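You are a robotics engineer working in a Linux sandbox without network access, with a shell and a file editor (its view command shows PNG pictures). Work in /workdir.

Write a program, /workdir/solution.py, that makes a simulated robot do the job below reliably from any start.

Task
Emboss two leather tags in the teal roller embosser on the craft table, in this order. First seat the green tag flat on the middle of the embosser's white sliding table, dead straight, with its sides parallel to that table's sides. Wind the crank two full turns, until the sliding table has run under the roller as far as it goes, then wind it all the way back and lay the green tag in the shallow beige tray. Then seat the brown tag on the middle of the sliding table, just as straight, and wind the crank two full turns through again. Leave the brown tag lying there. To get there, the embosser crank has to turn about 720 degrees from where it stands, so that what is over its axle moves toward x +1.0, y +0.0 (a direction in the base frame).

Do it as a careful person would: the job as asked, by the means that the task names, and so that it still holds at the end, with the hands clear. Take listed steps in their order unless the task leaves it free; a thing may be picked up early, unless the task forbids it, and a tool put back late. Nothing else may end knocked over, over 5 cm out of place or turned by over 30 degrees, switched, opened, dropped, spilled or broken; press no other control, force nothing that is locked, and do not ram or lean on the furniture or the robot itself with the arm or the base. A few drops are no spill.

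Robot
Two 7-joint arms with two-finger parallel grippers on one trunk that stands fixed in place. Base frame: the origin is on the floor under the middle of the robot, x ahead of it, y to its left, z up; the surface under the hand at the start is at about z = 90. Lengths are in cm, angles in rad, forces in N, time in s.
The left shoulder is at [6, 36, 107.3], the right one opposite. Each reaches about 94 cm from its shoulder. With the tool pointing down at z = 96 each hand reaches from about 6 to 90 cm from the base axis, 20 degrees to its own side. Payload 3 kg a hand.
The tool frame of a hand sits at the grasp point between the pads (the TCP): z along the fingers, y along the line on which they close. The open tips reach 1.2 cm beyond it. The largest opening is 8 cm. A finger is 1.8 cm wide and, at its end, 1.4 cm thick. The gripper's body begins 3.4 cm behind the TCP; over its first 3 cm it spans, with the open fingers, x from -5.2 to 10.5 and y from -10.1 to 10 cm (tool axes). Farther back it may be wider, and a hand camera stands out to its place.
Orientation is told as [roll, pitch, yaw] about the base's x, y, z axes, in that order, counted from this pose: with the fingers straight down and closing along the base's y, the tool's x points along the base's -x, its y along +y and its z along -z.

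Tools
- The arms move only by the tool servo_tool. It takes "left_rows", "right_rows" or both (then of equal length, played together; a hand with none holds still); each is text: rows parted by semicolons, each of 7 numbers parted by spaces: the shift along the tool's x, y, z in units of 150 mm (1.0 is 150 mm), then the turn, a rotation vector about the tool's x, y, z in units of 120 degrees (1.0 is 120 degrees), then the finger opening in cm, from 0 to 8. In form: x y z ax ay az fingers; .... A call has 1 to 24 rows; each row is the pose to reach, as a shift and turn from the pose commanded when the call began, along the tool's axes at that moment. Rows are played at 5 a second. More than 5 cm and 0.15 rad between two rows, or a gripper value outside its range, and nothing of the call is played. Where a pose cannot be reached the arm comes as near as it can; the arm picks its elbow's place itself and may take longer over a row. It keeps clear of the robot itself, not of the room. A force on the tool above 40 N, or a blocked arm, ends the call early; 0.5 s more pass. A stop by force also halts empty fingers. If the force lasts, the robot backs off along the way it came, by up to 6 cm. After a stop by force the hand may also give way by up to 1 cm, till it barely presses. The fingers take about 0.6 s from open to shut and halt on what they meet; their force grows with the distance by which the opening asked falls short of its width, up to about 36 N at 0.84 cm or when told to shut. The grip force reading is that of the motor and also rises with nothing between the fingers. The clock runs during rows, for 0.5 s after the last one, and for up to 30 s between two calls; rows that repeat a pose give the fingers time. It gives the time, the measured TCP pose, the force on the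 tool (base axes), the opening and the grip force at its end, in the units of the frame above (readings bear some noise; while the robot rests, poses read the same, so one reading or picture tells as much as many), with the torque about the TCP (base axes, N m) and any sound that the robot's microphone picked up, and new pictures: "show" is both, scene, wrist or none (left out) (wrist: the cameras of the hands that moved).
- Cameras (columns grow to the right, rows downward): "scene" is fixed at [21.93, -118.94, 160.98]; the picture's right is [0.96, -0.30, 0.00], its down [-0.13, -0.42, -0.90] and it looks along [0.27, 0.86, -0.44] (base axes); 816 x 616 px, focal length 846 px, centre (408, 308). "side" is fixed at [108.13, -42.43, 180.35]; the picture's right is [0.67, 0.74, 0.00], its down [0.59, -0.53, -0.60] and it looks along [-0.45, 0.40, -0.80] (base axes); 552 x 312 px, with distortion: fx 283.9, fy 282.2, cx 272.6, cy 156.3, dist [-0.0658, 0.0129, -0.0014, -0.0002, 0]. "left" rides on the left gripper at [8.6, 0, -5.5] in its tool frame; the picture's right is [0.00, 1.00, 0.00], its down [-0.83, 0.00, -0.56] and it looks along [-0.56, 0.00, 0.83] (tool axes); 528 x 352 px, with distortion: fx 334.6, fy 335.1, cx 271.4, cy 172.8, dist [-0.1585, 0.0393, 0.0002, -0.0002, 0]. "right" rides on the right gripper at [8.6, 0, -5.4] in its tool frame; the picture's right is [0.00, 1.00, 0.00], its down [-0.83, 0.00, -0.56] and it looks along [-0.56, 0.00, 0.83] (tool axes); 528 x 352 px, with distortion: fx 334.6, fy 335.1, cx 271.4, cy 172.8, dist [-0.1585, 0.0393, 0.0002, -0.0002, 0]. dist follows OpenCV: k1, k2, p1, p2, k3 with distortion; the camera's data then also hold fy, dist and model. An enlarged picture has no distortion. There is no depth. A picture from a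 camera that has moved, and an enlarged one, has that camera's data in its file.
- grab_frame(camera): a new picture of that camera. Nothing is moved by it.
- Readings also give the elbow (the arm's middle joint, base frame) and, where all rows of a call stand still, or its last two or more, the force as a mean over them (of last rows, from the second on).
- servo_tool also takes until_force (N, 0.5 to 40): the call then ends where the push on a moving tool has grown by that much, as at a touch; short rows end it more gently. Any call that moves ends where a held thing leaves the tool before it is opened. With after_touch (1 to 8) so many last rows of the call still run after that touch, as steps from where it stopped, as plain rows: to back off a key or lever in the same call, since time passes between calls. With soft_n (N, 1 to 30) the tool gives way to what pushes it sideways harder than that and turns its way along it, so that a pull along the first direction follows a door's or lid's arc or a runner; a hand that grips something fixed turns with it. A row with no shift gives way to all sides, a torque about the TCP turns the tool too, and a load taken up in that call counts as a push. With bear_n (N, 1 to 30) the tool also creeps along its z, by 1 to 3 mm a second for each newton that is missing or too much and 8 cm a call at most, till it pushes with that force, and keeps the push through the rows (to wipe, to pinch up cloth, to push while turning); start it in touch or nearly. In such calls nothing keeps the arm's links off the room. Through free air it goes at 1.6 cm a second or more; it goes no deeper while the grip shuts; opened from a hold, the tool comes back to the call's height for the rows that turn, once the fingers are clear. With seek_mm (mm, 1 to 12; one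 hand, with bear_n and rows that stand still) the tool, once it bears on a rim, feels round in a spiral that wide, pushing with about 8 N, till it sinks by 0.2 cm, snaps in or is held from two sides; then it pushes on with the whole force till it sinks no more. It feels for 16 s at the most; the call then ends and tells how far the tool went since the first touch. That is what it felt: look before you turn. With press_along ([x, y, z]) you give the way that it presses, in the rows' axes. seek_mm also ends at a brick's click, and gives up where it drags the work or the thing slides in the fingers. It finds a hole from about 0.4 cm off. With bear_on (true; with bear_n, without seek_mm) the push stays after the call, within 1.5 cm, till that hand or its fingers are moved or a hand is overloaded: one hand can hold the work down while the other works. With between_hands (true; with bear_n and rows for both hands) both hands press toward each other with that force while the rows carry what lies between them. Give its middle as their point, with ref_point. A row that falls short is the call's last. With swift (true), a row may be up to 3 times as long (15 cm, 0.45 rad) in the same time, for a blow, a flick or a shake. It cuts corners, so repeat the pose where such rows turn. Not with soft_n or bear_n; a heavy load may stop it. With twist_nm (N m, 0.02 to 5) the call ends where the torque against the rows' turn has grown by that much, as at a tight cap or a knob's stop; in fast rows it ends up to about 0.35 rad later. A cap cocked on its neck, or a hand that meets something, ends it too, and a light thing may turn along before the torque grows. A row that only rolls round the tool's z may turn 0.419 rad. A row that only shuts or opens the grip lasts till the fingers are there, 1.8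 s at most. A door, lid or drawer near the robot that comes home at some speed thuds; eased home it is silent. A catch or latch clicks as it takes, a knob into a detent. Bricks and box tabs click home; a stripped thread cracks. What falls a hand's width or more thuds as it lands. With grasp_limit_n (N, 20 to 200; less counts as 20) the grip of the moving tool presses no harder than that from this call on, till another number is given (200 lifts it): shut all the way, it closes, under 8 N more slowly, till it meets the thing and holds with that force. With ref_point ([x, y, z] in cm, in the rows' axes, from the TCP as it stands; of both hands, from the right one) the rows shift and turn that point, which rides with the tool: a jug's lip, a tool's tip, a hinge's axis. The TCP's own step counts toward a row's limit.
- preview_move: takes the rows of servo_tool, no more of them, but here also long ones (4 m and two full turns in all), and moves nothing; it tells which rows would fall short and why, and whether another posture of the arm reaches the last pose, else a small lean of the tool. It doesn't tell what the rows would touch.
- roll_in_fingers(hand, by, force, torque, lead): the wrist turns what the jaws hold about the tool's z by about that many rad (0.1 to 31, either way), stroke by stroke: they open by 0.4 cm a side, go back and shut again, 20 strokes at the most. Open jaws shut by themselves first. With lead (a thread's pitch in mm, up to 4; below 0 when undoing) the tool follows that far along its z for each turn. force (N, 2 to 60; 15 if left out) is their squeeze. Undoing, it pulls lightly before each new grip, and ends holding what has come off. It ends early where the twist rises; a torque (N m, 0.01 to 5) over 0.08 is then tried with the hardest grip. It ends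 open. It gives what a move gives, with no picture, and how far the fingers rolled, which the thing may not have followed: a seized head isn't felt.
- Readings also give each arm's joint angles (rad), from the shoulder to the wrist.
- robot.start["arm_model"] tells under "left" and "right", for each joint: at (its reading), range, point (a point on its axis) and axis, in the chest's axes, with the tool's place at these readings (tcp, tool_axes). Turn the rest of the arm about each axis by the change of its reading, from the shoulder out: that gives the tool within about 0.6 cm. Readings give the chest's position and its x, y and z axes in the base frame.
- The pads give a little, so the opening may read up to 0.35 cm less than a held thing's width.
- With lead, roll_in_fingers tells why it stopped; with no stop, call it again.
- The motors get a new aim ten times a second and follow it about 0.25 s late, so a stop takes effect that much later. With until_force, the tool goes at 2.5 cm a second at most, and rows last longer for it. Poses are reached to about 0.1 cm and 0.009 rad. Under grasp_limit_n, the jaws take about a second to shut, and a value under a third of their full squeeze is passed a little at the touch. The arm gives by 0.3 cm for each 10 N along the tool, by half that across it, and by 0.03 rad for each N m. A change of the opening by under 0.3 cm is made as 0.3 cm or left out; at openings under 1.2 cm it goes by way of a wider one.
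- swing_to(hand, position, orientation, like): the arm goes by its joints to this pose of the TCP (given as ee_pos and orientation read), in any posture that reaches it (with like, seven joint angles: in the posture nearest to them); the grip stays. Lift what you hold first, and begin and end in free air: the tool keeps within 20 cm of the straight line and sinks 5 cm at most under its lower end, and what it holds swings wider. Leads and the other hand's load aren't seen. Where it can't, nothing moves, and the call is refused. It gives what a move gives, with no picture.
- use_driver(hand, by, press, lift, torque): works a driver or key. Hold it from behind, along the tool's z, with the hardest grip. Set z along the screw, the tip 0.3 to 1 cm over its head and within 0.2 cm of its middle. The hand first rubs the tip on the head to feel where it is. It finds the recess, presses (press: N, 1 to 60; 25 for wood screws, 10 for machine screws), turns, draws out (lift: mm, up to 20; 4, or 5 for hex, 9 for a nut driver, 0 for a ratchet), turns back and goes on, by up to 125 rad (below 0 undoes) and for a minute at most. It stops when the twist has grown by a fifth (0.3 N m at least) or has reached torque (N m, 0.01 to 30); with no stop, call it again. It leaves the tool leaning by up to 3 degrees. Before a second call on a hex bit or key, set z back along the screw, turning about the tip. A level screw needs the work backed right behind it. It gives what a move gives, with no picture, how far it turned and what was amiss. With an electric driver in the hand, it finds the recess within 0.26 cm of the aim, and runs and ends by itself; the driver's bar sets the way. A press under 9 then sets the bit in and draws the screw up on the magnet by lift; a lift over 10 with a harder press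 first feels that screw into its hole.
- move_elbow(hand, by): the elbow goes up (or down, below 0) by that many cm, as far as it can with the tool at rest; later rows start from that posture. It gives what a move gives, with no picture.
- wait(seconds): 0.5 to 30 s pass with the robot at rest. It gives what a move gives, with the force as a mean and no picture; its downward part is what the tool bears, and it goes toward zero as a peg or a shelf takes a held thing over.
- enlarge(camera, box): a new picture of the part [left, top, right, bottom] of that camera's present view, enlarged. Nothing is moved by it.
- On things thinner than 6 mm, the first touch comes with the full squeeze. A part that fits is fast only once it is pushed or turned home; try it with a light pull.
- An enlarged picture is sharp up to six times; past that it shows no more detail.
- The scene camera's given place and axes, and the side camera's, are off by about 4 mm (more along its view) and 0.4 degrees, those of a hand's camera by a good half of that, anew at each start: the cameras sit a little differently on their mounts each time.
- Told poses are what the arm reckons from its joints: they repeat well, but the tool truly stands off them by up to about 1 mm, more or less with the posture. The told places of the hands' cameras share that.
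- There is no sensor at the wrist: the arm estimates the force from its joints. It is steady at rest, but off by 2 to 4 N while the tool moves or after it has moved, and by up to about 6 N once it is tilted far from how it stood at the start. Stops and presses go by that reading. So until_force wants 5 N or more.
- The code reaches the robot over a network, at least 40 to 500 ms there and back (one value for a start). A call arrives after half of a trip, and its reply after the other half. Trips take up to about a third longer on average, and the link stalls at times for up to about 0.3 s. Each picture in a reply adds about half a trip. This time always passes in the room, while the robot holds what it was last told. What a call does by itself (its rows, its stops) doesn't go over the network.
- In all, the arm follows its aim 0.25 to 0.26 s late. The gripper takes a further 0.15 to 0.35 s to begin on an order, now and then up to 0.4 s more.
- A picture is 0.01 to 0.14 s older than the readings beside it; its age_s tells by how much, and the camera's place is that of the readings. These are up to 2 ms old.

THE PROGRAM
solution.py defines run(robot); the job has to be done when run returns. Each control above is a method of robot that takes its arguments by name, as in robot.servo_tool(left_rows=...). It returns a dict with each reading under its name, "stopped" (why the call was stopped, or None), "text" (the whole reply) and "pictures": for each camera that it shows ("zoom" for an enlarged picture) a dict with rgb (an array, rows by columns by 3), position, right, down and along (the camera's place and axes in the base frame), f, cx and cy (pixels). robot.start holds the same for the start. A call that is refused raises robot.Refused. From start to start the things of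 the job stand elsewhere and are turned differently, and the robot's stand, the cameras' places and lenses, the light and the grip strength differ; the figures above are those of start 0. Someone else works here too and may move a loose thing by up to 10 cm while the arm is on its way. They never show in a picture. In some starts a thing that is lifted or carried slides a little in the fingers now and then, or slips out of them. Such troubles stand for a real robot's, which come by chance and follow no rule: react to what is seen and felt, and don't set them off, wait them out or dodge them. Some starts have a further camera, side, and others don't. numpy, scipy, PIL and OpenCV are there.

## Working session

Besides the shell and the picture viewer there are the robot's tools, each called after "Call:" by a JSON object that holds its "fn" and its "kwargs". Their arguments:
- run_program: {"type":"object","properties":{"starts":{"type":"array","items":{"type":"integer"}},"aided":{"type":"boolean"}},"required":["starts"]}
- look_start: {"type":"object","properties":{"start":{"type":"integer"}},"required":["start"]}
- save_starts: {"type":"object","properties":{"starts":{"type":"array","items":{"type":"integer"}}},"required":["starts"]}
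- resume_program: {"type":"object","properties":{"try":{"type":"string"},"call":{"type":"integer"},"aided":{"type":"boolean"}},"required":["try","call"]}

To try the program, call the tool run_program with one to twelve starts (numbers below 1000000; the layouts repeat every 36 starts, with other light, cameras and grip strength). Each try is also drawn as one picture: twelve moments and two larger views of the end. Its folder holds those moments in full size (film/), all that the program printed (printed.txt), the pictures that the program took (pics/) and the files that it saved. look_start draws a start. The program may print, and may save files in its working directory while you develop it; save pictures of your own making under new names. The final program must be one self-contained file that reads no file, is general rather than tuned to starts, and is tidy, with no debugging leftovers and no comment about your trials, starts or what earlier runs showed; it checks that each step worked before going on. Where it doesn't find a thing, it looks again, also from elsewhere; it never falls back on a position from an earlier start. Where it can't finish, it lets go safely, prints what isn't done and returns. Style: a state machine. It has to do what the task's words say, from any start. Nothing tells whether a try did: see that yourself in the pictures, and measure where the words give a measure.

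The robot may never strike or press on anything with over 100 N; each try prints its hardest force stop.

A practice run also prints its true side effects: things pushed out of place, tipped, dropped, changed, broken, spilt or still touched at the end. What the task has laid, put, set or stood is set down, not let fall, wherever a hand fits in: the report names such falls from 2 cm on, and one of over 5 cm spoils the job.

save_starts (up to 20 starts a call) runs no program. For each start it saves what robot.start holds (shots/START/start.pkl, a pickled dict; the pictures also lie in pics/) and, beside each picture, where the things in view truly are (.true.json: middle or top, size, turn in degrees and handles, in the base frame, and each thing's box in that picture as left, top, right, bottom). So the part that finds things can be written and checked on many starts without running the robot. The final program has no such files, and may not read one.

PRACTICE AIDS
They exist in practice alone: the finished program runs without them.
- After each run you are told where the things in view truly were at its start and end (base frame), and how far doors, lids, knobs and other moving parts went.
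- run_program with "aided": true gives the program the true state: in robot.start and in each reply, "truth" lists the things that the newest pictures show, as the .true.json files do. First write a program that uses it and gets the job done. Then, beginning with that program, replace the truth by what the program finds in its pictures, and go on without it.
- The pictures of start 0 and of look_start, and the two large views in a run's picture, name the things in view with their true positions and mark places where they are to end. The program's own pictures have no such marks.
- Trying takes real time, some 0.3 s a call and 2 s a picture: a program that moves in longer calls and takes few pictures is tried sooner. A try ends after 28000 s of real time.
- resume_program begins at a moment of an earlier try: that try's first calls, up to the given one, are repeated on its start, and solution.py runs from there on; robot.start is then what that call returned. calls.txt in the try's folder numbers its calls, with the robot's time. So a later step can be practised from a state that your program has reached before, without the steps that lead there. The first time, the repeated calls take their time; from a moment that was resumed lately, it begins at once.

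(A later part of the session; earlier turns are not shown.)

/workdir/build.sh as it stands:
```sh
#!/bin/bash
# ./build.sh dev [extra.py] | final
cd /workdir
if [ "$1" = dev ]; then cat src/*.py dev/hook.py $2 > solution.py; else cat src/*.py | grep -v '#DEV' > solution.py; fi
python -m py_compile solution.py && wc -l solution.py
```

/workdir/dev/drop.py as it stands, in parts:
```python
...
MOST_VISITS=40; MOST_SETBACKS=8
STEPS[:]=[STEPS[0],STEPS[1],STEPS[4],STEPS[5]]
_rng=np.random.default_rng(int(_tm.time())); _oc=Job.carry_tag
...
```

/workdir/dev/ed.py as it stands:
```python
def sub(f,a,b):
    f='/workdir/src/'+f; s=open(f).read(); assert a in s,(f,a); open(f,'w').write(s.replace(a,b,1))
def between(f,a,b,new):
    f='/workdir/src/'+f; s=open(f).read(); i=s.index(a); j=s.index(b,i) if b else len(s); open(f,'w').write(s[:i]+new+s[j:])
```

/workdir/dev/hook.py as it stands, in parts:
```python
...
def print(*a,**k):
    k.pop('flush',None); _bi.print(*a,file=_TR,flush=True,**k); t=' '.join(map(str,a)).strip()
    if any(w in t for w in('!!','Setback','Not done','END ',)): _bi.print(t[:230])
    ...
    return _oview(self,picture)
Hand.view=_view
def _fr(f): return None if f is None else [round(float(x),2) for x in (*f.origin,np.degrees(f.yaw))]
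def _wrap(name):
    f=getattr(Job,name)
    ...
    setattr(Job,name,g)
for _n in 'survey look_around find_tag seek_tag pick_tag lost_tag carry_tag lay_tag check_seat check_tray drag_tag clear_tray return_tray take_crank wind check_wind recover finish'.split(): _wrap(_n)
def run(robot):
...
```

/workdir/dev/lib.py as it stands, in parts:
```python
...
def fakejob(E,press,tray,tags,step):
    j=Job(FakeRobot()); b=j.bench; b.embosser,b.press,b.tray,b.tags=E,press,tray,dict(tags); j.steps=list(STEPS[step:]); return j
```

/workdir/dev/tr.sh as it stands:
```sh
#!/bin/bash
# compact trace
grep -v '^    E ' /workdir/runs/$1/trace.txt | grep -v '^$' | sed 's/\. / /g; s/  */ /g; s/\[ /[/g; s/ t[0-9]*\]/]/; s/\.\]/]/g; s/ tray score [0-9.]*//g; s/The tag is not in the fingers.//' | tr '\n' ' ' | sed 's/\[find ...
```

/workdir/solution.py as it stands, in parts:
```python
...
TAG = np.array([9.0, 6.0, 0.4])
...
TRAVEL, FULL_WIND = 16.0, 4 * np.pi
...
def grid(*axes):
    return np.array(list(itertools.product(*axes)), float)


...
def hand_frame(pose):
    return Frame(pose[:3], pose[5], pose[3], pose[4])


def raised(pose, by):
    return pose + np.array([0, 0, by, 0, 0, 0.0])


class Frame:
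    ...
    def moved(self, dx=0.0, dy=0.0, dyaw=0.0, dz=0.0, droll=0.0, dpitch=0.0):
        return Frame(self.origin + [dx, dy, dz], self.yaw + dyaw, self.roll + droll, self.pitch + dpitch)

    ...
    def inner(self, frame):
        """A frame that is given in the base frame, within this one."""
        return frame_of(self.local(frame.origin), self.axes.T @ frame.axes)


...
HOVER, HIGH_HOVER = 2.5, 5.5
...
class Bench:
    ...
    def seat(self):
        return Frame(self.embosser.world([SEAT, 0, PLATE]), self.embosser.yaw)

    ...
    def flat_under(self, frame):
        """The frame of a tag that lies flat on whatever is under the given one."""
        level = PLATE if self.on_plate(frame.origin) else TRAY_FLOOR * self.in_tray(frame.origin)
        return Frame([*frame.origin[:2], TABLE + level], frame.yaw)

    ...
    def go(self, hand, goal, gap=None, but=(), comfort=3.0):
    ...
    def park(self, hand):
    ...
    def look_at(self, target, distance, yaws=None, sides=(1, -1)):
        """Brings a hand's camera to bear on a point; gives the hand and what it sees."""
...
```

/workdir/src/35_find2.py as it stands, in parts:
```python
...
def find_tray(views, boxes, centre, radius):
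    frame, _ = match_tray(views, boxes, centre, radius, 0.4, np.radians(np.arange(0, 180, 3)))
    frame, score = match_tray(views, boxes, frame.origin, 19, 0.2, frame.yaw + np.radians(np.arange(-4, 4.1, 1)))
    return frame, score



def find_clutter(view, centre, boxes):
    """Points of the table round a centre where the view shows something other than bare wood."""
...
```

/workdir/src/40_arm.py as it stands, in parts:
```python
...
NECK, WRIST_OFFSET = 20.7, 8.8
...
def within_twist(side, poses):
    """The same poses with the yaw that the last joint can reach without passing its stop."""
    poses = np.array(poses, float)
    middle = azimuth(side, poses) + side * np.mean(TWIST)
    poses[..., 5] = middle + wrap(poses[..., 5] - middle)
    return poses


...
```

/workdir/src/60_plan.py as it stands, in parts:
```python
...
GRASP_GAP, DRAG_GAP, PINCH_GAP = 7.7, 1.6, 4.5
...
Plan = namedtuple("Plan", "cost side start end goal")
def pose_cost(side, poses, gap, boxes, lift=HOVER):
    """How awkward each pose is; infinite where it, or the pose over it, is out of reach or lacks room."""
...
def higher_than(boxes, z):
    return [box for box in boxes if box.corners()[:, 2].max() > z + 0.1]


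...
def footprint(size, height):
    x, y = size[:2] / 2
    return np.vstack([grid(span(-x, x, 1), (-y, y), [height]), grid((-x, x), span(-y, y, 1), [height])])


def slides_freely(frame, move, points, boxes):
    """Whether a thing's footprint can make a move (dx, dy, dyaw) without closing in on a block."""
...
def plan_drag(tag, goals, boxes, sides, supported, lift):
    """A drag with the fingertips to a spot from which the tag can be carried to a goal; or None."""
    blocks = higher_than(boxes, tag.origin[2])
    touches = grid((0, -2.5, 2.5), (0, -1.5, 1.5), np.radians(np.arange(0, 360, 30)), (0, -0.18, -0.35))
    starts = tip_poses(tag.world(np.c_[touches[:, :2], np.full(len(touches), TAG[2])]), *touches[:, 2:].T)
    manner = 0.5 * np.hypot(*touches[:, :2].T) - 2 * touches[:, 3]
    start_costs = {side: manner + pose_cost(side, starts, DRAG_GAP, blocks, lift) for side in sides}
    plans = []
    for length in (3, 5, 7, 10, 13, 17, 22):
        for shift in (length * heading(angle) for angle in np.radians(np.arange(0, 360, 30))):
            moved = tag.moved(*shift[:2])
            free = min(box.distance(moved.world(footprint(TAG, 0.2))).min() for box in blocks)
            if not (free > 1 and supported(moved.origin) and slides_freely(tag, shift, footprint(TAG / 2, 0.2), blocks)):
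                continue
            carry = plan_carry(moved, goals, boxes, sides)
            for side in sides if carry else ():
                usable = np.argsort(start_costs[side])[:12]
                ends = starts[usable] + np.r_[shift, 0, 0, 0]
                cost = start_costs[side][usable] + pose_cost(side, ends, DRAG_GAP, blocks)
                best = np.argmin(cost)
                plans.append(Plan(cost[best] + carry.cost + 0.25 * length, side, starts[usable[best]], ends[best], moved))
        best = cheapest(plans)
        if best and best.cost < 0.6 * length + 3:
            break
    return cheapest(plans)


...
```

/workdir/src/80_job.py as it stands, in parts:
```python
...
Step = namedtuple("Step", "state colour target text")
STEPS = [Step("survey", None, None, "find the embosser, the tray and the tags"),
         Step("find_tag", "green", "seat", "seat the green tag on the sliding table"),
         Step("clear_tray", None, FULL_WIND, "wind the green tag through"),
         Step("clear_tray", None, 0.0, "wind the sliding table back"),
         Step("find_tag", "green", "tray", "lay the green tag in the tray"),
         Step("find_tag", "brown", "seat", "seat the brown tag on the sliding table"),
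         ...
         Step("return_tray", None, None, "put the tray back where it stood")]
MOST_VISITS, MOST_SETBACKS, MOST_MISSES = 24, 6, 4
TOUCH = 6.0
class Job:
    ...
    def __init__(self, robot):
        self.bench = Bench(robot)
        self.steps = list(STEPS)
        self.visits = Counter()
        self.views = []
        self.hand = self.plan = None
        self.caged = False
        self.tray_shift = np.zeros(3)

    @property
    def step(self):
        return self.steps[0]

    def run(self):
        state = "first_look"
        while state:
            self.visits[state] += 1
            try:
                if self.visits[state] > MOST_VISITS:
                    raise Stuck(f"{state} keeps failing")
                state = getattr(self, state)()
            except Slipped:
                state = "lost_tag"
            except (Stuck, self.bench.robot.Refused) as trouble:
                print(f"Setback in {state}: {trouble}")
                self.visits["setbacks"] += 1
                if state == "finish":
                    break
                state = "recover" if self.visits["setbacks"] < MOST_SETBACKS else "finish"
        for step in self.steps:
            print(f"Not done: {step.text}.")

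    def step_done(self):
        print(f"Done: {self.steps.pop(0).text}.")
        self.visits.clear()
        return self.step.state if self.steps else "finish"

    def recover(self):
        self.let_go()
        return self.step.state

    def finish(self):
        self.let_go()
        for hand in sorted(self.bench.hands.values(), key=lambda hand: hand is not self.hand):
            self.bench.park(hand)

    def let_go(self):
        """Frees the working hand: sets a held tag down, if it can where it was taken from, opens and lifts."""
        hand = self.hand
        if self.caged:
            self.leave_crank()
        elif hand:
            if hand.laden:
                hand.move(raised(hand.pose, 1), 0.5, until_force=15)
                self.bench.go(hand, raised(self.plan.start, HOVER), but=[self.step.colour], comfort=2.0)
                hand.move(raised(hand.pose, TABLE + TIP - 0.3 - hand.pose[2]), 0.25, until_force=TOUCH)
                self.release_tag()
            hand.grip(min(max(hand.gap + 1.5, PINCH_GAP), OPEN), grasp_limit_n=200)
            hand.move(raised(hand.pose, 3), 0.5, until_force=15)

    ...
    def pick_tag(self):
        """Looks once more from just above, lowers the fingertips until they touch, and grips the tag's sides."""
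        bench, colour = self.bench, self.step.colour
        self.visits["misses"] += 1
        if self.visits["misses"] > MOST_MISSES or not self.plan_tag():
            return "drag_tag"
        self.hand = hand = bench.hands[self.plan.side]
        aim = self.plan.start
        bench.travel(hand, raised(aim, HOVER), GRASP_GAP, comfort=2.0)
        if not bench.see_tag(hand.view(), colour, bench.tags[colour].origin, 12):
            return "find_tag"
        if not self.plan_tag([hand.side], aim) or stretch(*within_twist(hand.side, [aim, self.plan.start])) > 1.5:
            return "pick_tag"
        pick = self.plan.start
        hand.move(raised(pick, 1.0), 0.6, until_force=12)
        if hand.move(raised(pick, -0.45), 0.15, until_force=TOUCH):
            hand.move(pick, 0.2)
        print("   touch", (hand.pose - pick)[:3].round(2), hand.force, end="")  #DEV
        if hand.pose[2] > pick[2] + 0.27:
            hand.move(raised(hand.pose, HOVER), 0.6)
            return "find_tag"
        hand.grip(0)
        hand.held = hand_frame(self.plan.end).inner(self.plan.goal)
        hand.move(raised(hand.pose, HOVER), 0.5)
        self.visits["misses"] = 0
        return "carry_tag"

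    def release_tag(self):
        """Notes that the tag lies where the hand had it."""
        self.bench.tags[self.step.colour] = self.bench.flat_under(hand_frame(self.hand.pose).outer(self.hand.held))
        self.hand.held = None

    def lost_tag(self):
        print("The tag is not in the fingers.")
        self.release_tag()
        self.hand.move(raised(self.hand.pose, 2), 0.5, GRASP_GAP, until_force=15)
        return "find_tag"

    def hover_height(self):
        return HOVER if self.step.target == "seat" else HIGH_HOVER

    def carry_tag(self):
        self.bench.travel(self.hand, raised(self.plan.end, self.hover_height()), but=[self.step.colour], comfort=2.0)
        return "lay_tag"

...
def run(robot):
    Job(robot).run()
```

```bash
cd /workdir; dev/tr.sh 012_start65 420; echo; dev/tr.sh 012_start41 420 | grep -v '^\[find'
```

```text
[survey c0] plate [1 0.66 197 ]Done: find the embosser, the tray and the tags. 
[find c5] tag 90.0 [1 0.46 180 ] [pick c7] [drag c7] touch [0.08 0.04 0.01] [0 5] 
[find c12] tag 90.0 [1 0.19 180 ] [pick c14] tag 90.0 [1 0.45 180 ] touch [-0.04 -0.04 0.03] [-0.1 -0.3 1 ] [carry c21] [lay c23] in hand [1 0.26 92 ] [-0 -0.01 -0 ] [0.23 0.17 -0.04] touch [-0.039 -0.004 0.026 -0.002 -0.005 0.002] [-0.1 0.4 -0.6] [check_seat c28] plate [1 0.4 197 ] tag 95.0 [1 0.26 180 ]The green tag lies 0.06 cm off the middle and 0.02 degrees off straight. Done: seat the green tag on the sliding t
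[clear c30] room -3.1 pinch 0.31 [3 -5 -0.44] surprise [0 0 -0.02] 
[clear c42] room 1.6 [take_crank c42] cage gap 0.87 [1.8 0 1 ] [wind c45] 177 [2 -1 0] 355 [-1 0 3] 532 [3 0 -0] 709 [2 -0 1] 725 [-1 -0 1] 725 [-1 -1 1] [check_wind c51] travel 14.3Done: wind the green tag through. 
[clear c52] [wind c52] 542 [0 1 1] 367 [4 1 3] 189 [3 -0 1] 11 [3 1 2] -6 [6 1 2] -5 [6 1 3] [check_wind c58] travel 0.1Done: wind the sliding table back. 
[find c61] tag 95.0 [1 0.39 180 ] [pick c65] tag 95.0 [0.98 1.08 180 ] touch [0 0.03 0.11] [1 1.7 0.1] [carry c71] [lay c73] touch [0 0.002 0.08 0.002 0 0.001] [1.1 0.2 0.8] [check_tray c77] tag 90.4 [1 0.17 180 ]Done: lay the green tag in the tray. 
[find c79] tag 90.0 [1 0.35 180 ] [pick c82] tag 90.0 [1 0.39 180 ] touch [0 -0.03 0.03] [-0.1 1 -0.5] [carry c88]  !!STOP 89 stopped in row 14 (left hand): the held thing left the tool; the commanded pose is now the measured one [52.67 8.85 93.74 0 -0.12 -0.2 ] [0.4, 0.1, 0.3] [lost c89] 
[find c90] tag 90.0 [1 0.43 180 ] [pick c92] tag 90.0 [1 0.52 180 ] touch [0 -0.01 0.04] [-0.1 1.3 0 ] [carry c98]  !!STOP 99 stopped in row 22 (left hand): the held thing left the tool; the commanded pose is now the measured one [58.52 -9.96 98.6 0 0 0.01] [-0.9, 0.7, 0.7] [lost c99] 
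[find c100] tag 95.0 [1 0.35 180 ] [pick c104] tag 95.0 [1 1.02 180 ] touch [0 -0.02 0.07] [1.9 -0.8 1.1] [carry c110] [lay c111] in hand [1 0.17 94 ] [-0.1 0.02 0 ] [0 -0.06 -0.33] touch [0.068 -0.021 0.1 -0 -0.002 -0 ] [2.2 -1.7 2.4] [check_seat c116] plate [0.98 0.63 197 ] tag 95.0 [1 0.5 180 ]The brown tag lies 0.12 cm off the middle and 0.31 degrees off straight. Done: seat the brown tag on the sliding table. 
[clear c118] room 1.6 [take_crank c120] cage gap 0.87 [0.8 -0.1 -0.5] [wind c123] 178 [2 2 1] 354 [-1 0 2] 532 [3 -0 1] 709 [-1 1 3] 726 [-1 0 4] 726 [-2 1 3] [check_wind c129] travel 14.3Done: wind the brown tag through. [return_tray c132] pinch 0.31 [-3 4 0.45] surprise [-0.4 0.4 0 ] [return_tray c144]Done: put the tray back where it stood. [finish c144] END calls 147 t 519.8 max elbow dev 7.2 cpu 56 


[survey c0] plate [1 0.5 197 ]Done: find the embosser, the tray and the tags. 
[clear c28] room -3.1 pinch 0.31 [1 -7 0] surprise [0.2 0 -0.02] 
[clear c39] room 2.1 [take_crank c39] cage gap 0.86 [0.1 0.1 -0.4] [wind c42] 177 [1 -1 -1] 353 [-2 2 1] 531 [2 -3 -1] 708 [-1 1 -1] 726 [-2 2 0] 726 [-2 2 0] [check_wind c48] travel 14.3Done: wind the green tag through. 
[clear c49] [wind c49] 542 [0 0 -1] 366 [2 -4 2] 190 [-2 1 -0] 13 [3 -2 -1] -5 [3 -3 1] -5 [3 -1 0] [check_wind c55] travel 0.1Done: wind the sliding table back. 
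[clear c94] room 2.1 [take_crank c96] cage gap 0.86 [-0.4 1 0.7] [wind c99] 177 [1 -2 -1] 354 [-2 1 -0] 531 [-0 -1 -0] 708 [-2 1 -1] 726 [-2 3 2] 726 [-2 3 4] [check_wind c105] travel 14.3Done: wind the brown tag through. [return_tray c108] pinch 0.31 [-0.2 5 0.02] surprise [0.2 0.4 0 ] [return_tray c118]Done: put the tray back where it stood. [finish c118] END calls 121 t 394.0 max elbow dev 11.1 cpu 46 
```

View /workdir/runs/012_start65/film.png

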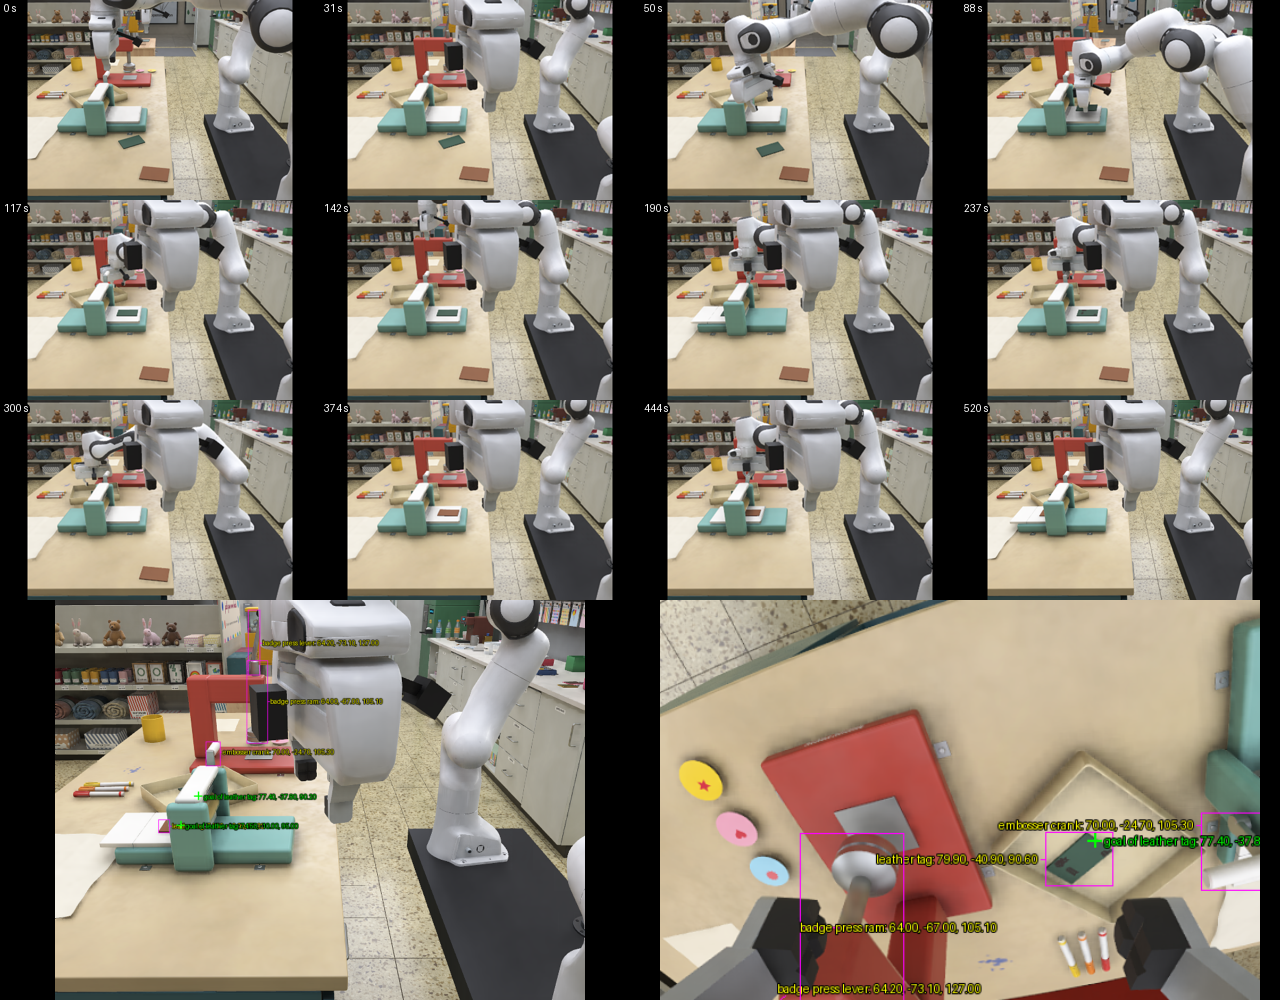

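```bash
cd /workdir; python - <<'EOF'
exec(open('/workdir/dev/ed.py').read())
sub('50_hand.py','''    @property
    def force(self):  #DEV
        return np.array(self.reading[f"{self.name}_force"])  #DEV

    @property  #DEV
''','''    @property
''')
between('80_job.py','    def run(self):','    def step_done','''    def run(self):
        state = "first_look"
        while state:
            self.visits[state] += 1
            if self.visits[state] > MOST_VISITS or self.visits["setbacks"] >= MOST_SETBACKS:
                state = "give_up"
            try:
                state = getattr(self, state)()
            except Slipped:
                state = "lost_tag"
            except (Stuck, self.bench.robot.Refused) as trouble:
                print(f"Setback in {state}: {trouble}")
                self.visits["setbacks"] += 1
                state = "recover"

''')
between('80_job.py','    def step_done','    def let_go','''    def step_done(self):
        print(f"Done: {self.steps.pop(0).text}.")
        self.visits.clear()
        return self.step.state if self.steps else None

    def give_up(self):
        """Drops the step and the work that builds on it.  The tidying up is still done."""
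        dropped = self.steps[:max(len(self.steps) - len(TIDYING), 1)]
        for step in dropped:
            print(f"Not done: {step.text}.")
        self.steps = self.steps[len(dropped):]
        self.visits.clear()
        return "recover" if self.steps else None

    def recover(self):
        self.let_go()
        return self.step.state

    def withdraw(self):
        for hand in sorted(self.bench.hands.values(), key=lambda hand: hand is not self.hand):
            self.bench.park(hand)
        return self.step_done()

''')
between('80_job.py','STEPS = [','MOST_VISITS, MOST_SETBACKS, MOST_MISSES','''WORK = [Step("survey", None, None, "find the embosser, the tray and the tags"),
        Step("find_tag", "green", "seat", "seat the green tag on the sliding table"),
        Step("clear_tray", None, FULL_WIND, "wind the green tag through"),
        Step("clear_tray", None, 0.0, "wind the sliding table back"),
        Step("find_tag", "green", "tray", "lay the green tag in the tray"),
        Step("find_tag", "brown", "seat", "seat the brown tag on the sliding table"),
        Step("clear_tray", None, FULL_WIND, "wind the brown tag through")]
TIDYING = [Step("return_tray", None, None, "leave the tray where it stood"),
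           Step("withdraw", None, None, "take the hands clear")]
''')
sub('80_job.py','self.steps = list(STEPS)','self.steps = WORK + TIDYING')
s=open('/workdir/dev/hook.py').read()
s=s.replace("recover finish'","recover give_up withdraw'").replace("Hand.view=_view\n","Hand.view=_view\nHand.force=property(lambda self:np.array(self.reading[self.name+'_force']))\n")
open('/workdir/dev/hook.py','w').write(s)
s=open('/workdir/dev/drop.py').read()
s=s.replace("STEPS[:]=[STEPS[0],STEPS[1],STEPS[4],STEPS[5]]","WORK[:]=[WORK[0],WORK[1],WORK[4],WORK[5]]")
open('/workdir/dev/drop.py','w').write(s)
s=open('/workdir/dev/lib.py').read().replace("list(STEPS[step:])","(WORK+TIDYING)[step:]")
open('/workdir/dev/lib.py','w').write(s)
EOF
./build.sh final; awk 'length>120{print FILENAME": "FNR": "length}' solution.py; python -m pyflakes solution.py 2>&1 | head; sed -n '/def let_go/,/# Finding/p' src/80_job.py
```

```text
1599 solution.py
solution.py: 519: 122
solution.py: 632: 121
solution.py: 745: 121
solution.py: 898: 121
solution.py: 906: 122
solution.py: 1435: 124
python3.13: No module named pyflakes
    def let_go(self):
        """Frees the working hand: sets a held tag down, if it can where it was taken from, opens and lifts."""
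        hand = self.hand
        if self.caged:
            self.leave_crank()
        elif hand:
            if hand.laden:
                hand.move(raised(hand.pose, 1), 0.5, until_force=15)
                self.bench.go(hand, raised(self.plan.start, HOVER), but=[self.step.colour], comfort=2.0)
                hand.move(raised(hand.pose, TABLE + TIP - 0.3 - hand.pose[2]), 0.25, until_force=TOUCH)
                self.release_tag()
            hand.grip(min(max(hand.gap + 1.5, PINCH_GAP), OPEN), grasp_limit_n=200)
            hand.move(raised(hand.pose, 3), 0.5, until_force=15)

    # Finding the things
```

```bash
cd /workdir; python - <<'EOF'
exec(open('/workdir/dev/ed.py').read())
sub('80_job.py','self.hand = self.plan = None\n        self.caged','self.hand = self.plan = self.carried = None\n        self.caged')
sub('80_job.py','self.bench.go(hand, raised(self.plan.start, HOVER), but=[self.step.colour], comfort=2.0)','self.bench.go(hand, raised(self.plan.start, HOVER), but=[self.carried], comfort=2.0)')
sub('80_job.py','''        hand.held = hand_frame(self.plan.end).inner(self.plan.goal)
''','''        hand.held, self.carried = hand_frame(self.plan.end).inner(self.plan.goal), colour
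''')
sub('80_job.py','self.bench.tags[self.step.colour] = self.bench.flat_under(hand_frame','self.bench.tags[self.carried] = self.bench.flat_under(hand_frame')
sub('80_job.py','''GRASP_GAP, until_force=15)
        return "find_tag"''','''GRASP_GAP, until_force=15)
        return self.step.state''')
sub('80_job.py','self.hover_height()), but=[self.step.colour], comfort=2.0)','self.hover_height()), but=[self.carried], comfort=2.0)')
EOF
./build.sh final;  awk 'length>120{print FNR": "$0}' solution.py
```

```text
1599 solution.py
519:     starts = [frame, *(rough.moved(dyaw=turn, dz=1.5, droll=roll) for turn, roll in grid((0, np.pi / 2), (0, 0.7, -0.7)))]
632:                        [[0, -6, 13.2, 3.0], [0, 6, 13.2, 3.0], [0, 0, 12.5, 4.6], [0, 0, 16.5, 4.6], [0, 0, NECK, 5.0]]])
745:         return within_twist(self.side, [*self.reading[f"{self.name}_ee_pos"], *self.reading[f"{self.name}_orientation"]])
898:             if not (free > 1 and supported(moved.origin) and slides_freely(tag, shift, footprint(TAG / 2, 0.2), blocks)):
906:                 plans.append(Plan(cost[best] + carry.cost + 0.25 * length, side, starts[usable[best]], ends[best], moved))
1435:         _, view = bench.look_at(bench.seat.origin, 24 + again, [bench.embosser.yaw], (1, -1) if again else [self.hand.side])
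```

```bash
cd /workdir; python - <<'EOF'
exec(open('/workdir/dev/ed.py').read())
sub('37_fit.py','''    starts = [frame, *(rough.moved(dyaw=turn, dz=1.5, droll=roll) for turn, roll in grid((0, np.pi / 2), (0, 0.7, -0.7)))]
    for start in starts if fit.support < 0.9 else ():''','''    leaning = [rough.moved(dyaw=turn, dz=1.5, droll=roll) for turn, roll in grid((0, np.pi / 2), (0, 0.7, -0.7))]
    for start in [frame, *leaning] if fit.support < 0.9 else ():''')
sub('40_arm.py','''[[0, -6, 13.2, 3.0], [0, 6, 13.2, 3.0], [0, 0, 12.5, 4.6], [0, 0, 16.5, 4.6], [0, 0, NECK, 5.0]]])''','''[[0, -6, 13.2, 3.0], [0, 6, 13.2, 3.0]],
                       [[0, 0, 12.5, 4.6], [0, 0, 16.5, 4.6], [0, 0, NECK, 5.0]]])''')
sub('50_hand.py','''        return within_twist(self.side, [*self.reading[f"{self.name}_ee_pos"], *self.reading[f"{self.name}_orientation"]])''','''        place, orientation = self.reading[f"{self.name}_ee_pos"], self.reading[f"{self.name}_orientation"]
        return within_twist(self.side, [*place, *orientation])''')
sub('60_plan.py','''            if not (free > 1 and supported(moved.origin) and slides_freely(tag, shift, footprint(TAG / 2, 0.2), blocks)):
''','''            if free < 1 or not supported(moved.origin) or not slides_freely(tag, shift, middle, blocks):
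''')
sub('60_plan.py','''    blocks = higher_than(boxes, tag.origin[2])
    touches''','''    blocks, middle = higher_than(boxes, tag.origin[2]), footprint(TAG / 2, 0.2)
    touches''')
sub('60_plan.py','''                cost = start_costs[side][usable] + pose_cost(side, ends, DRAG_GAP, blocks)
                best = np.argmin(cost)
                plans.append(Plan(cost[best] + carry.cost + 0.25 * length, side, starts[usable[best]], ends[best], moved))''','''                cost = start_costs[side][usable] + pose_cost(side, ends, DRAG_GAP, blocks) + carry.cost + 0.25 * length
                best = np.argmin(cost)
                plans.append(Plan(cost[best], side, starts[usable[best]], ends[best], moved))''')
sub('80_job.py','''        _, view = bench.look_at(bench.seat.origin, 24 + again, [bench.embosser.yaw], (1, -1) if again else [self.hand.side])
''','''        sides = (1, -1) if again else [self.hand.side]
        _, view = bench.look_at(bench.seat.origin, 24 + again, [bench.embosser.yaw], sides)
''')
sub('35_find2.py','''    return frame, score



def find_clutter''','''    return frame, score


def find_clutter''')
EOF
./build.sh final;  awk 'length>120{print FNR": "$0}' solution.py; grep -n -B3 '^def silhouette' solution.py; grep -n -B3 '^def match_tray' solution.py; ./build.sh dev
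```

```text
1601 solution.py
464-    warm, cool = (sample(channel, view.project(places)[0])[shown] for channel in (view.warm, view.cool))
465-    return places[shown][np.hypot(warm - np.median(warm), cool - np.median(cool)) > 0.13]
466-
467:def silhouette(box, eye, bright, step):
421-    return rough + fit.change if fit.support > 0.6 else None
422-
423-
424:def match_tray(views, boxes, centre, radius, step, yaws):
1665 solution.py
```

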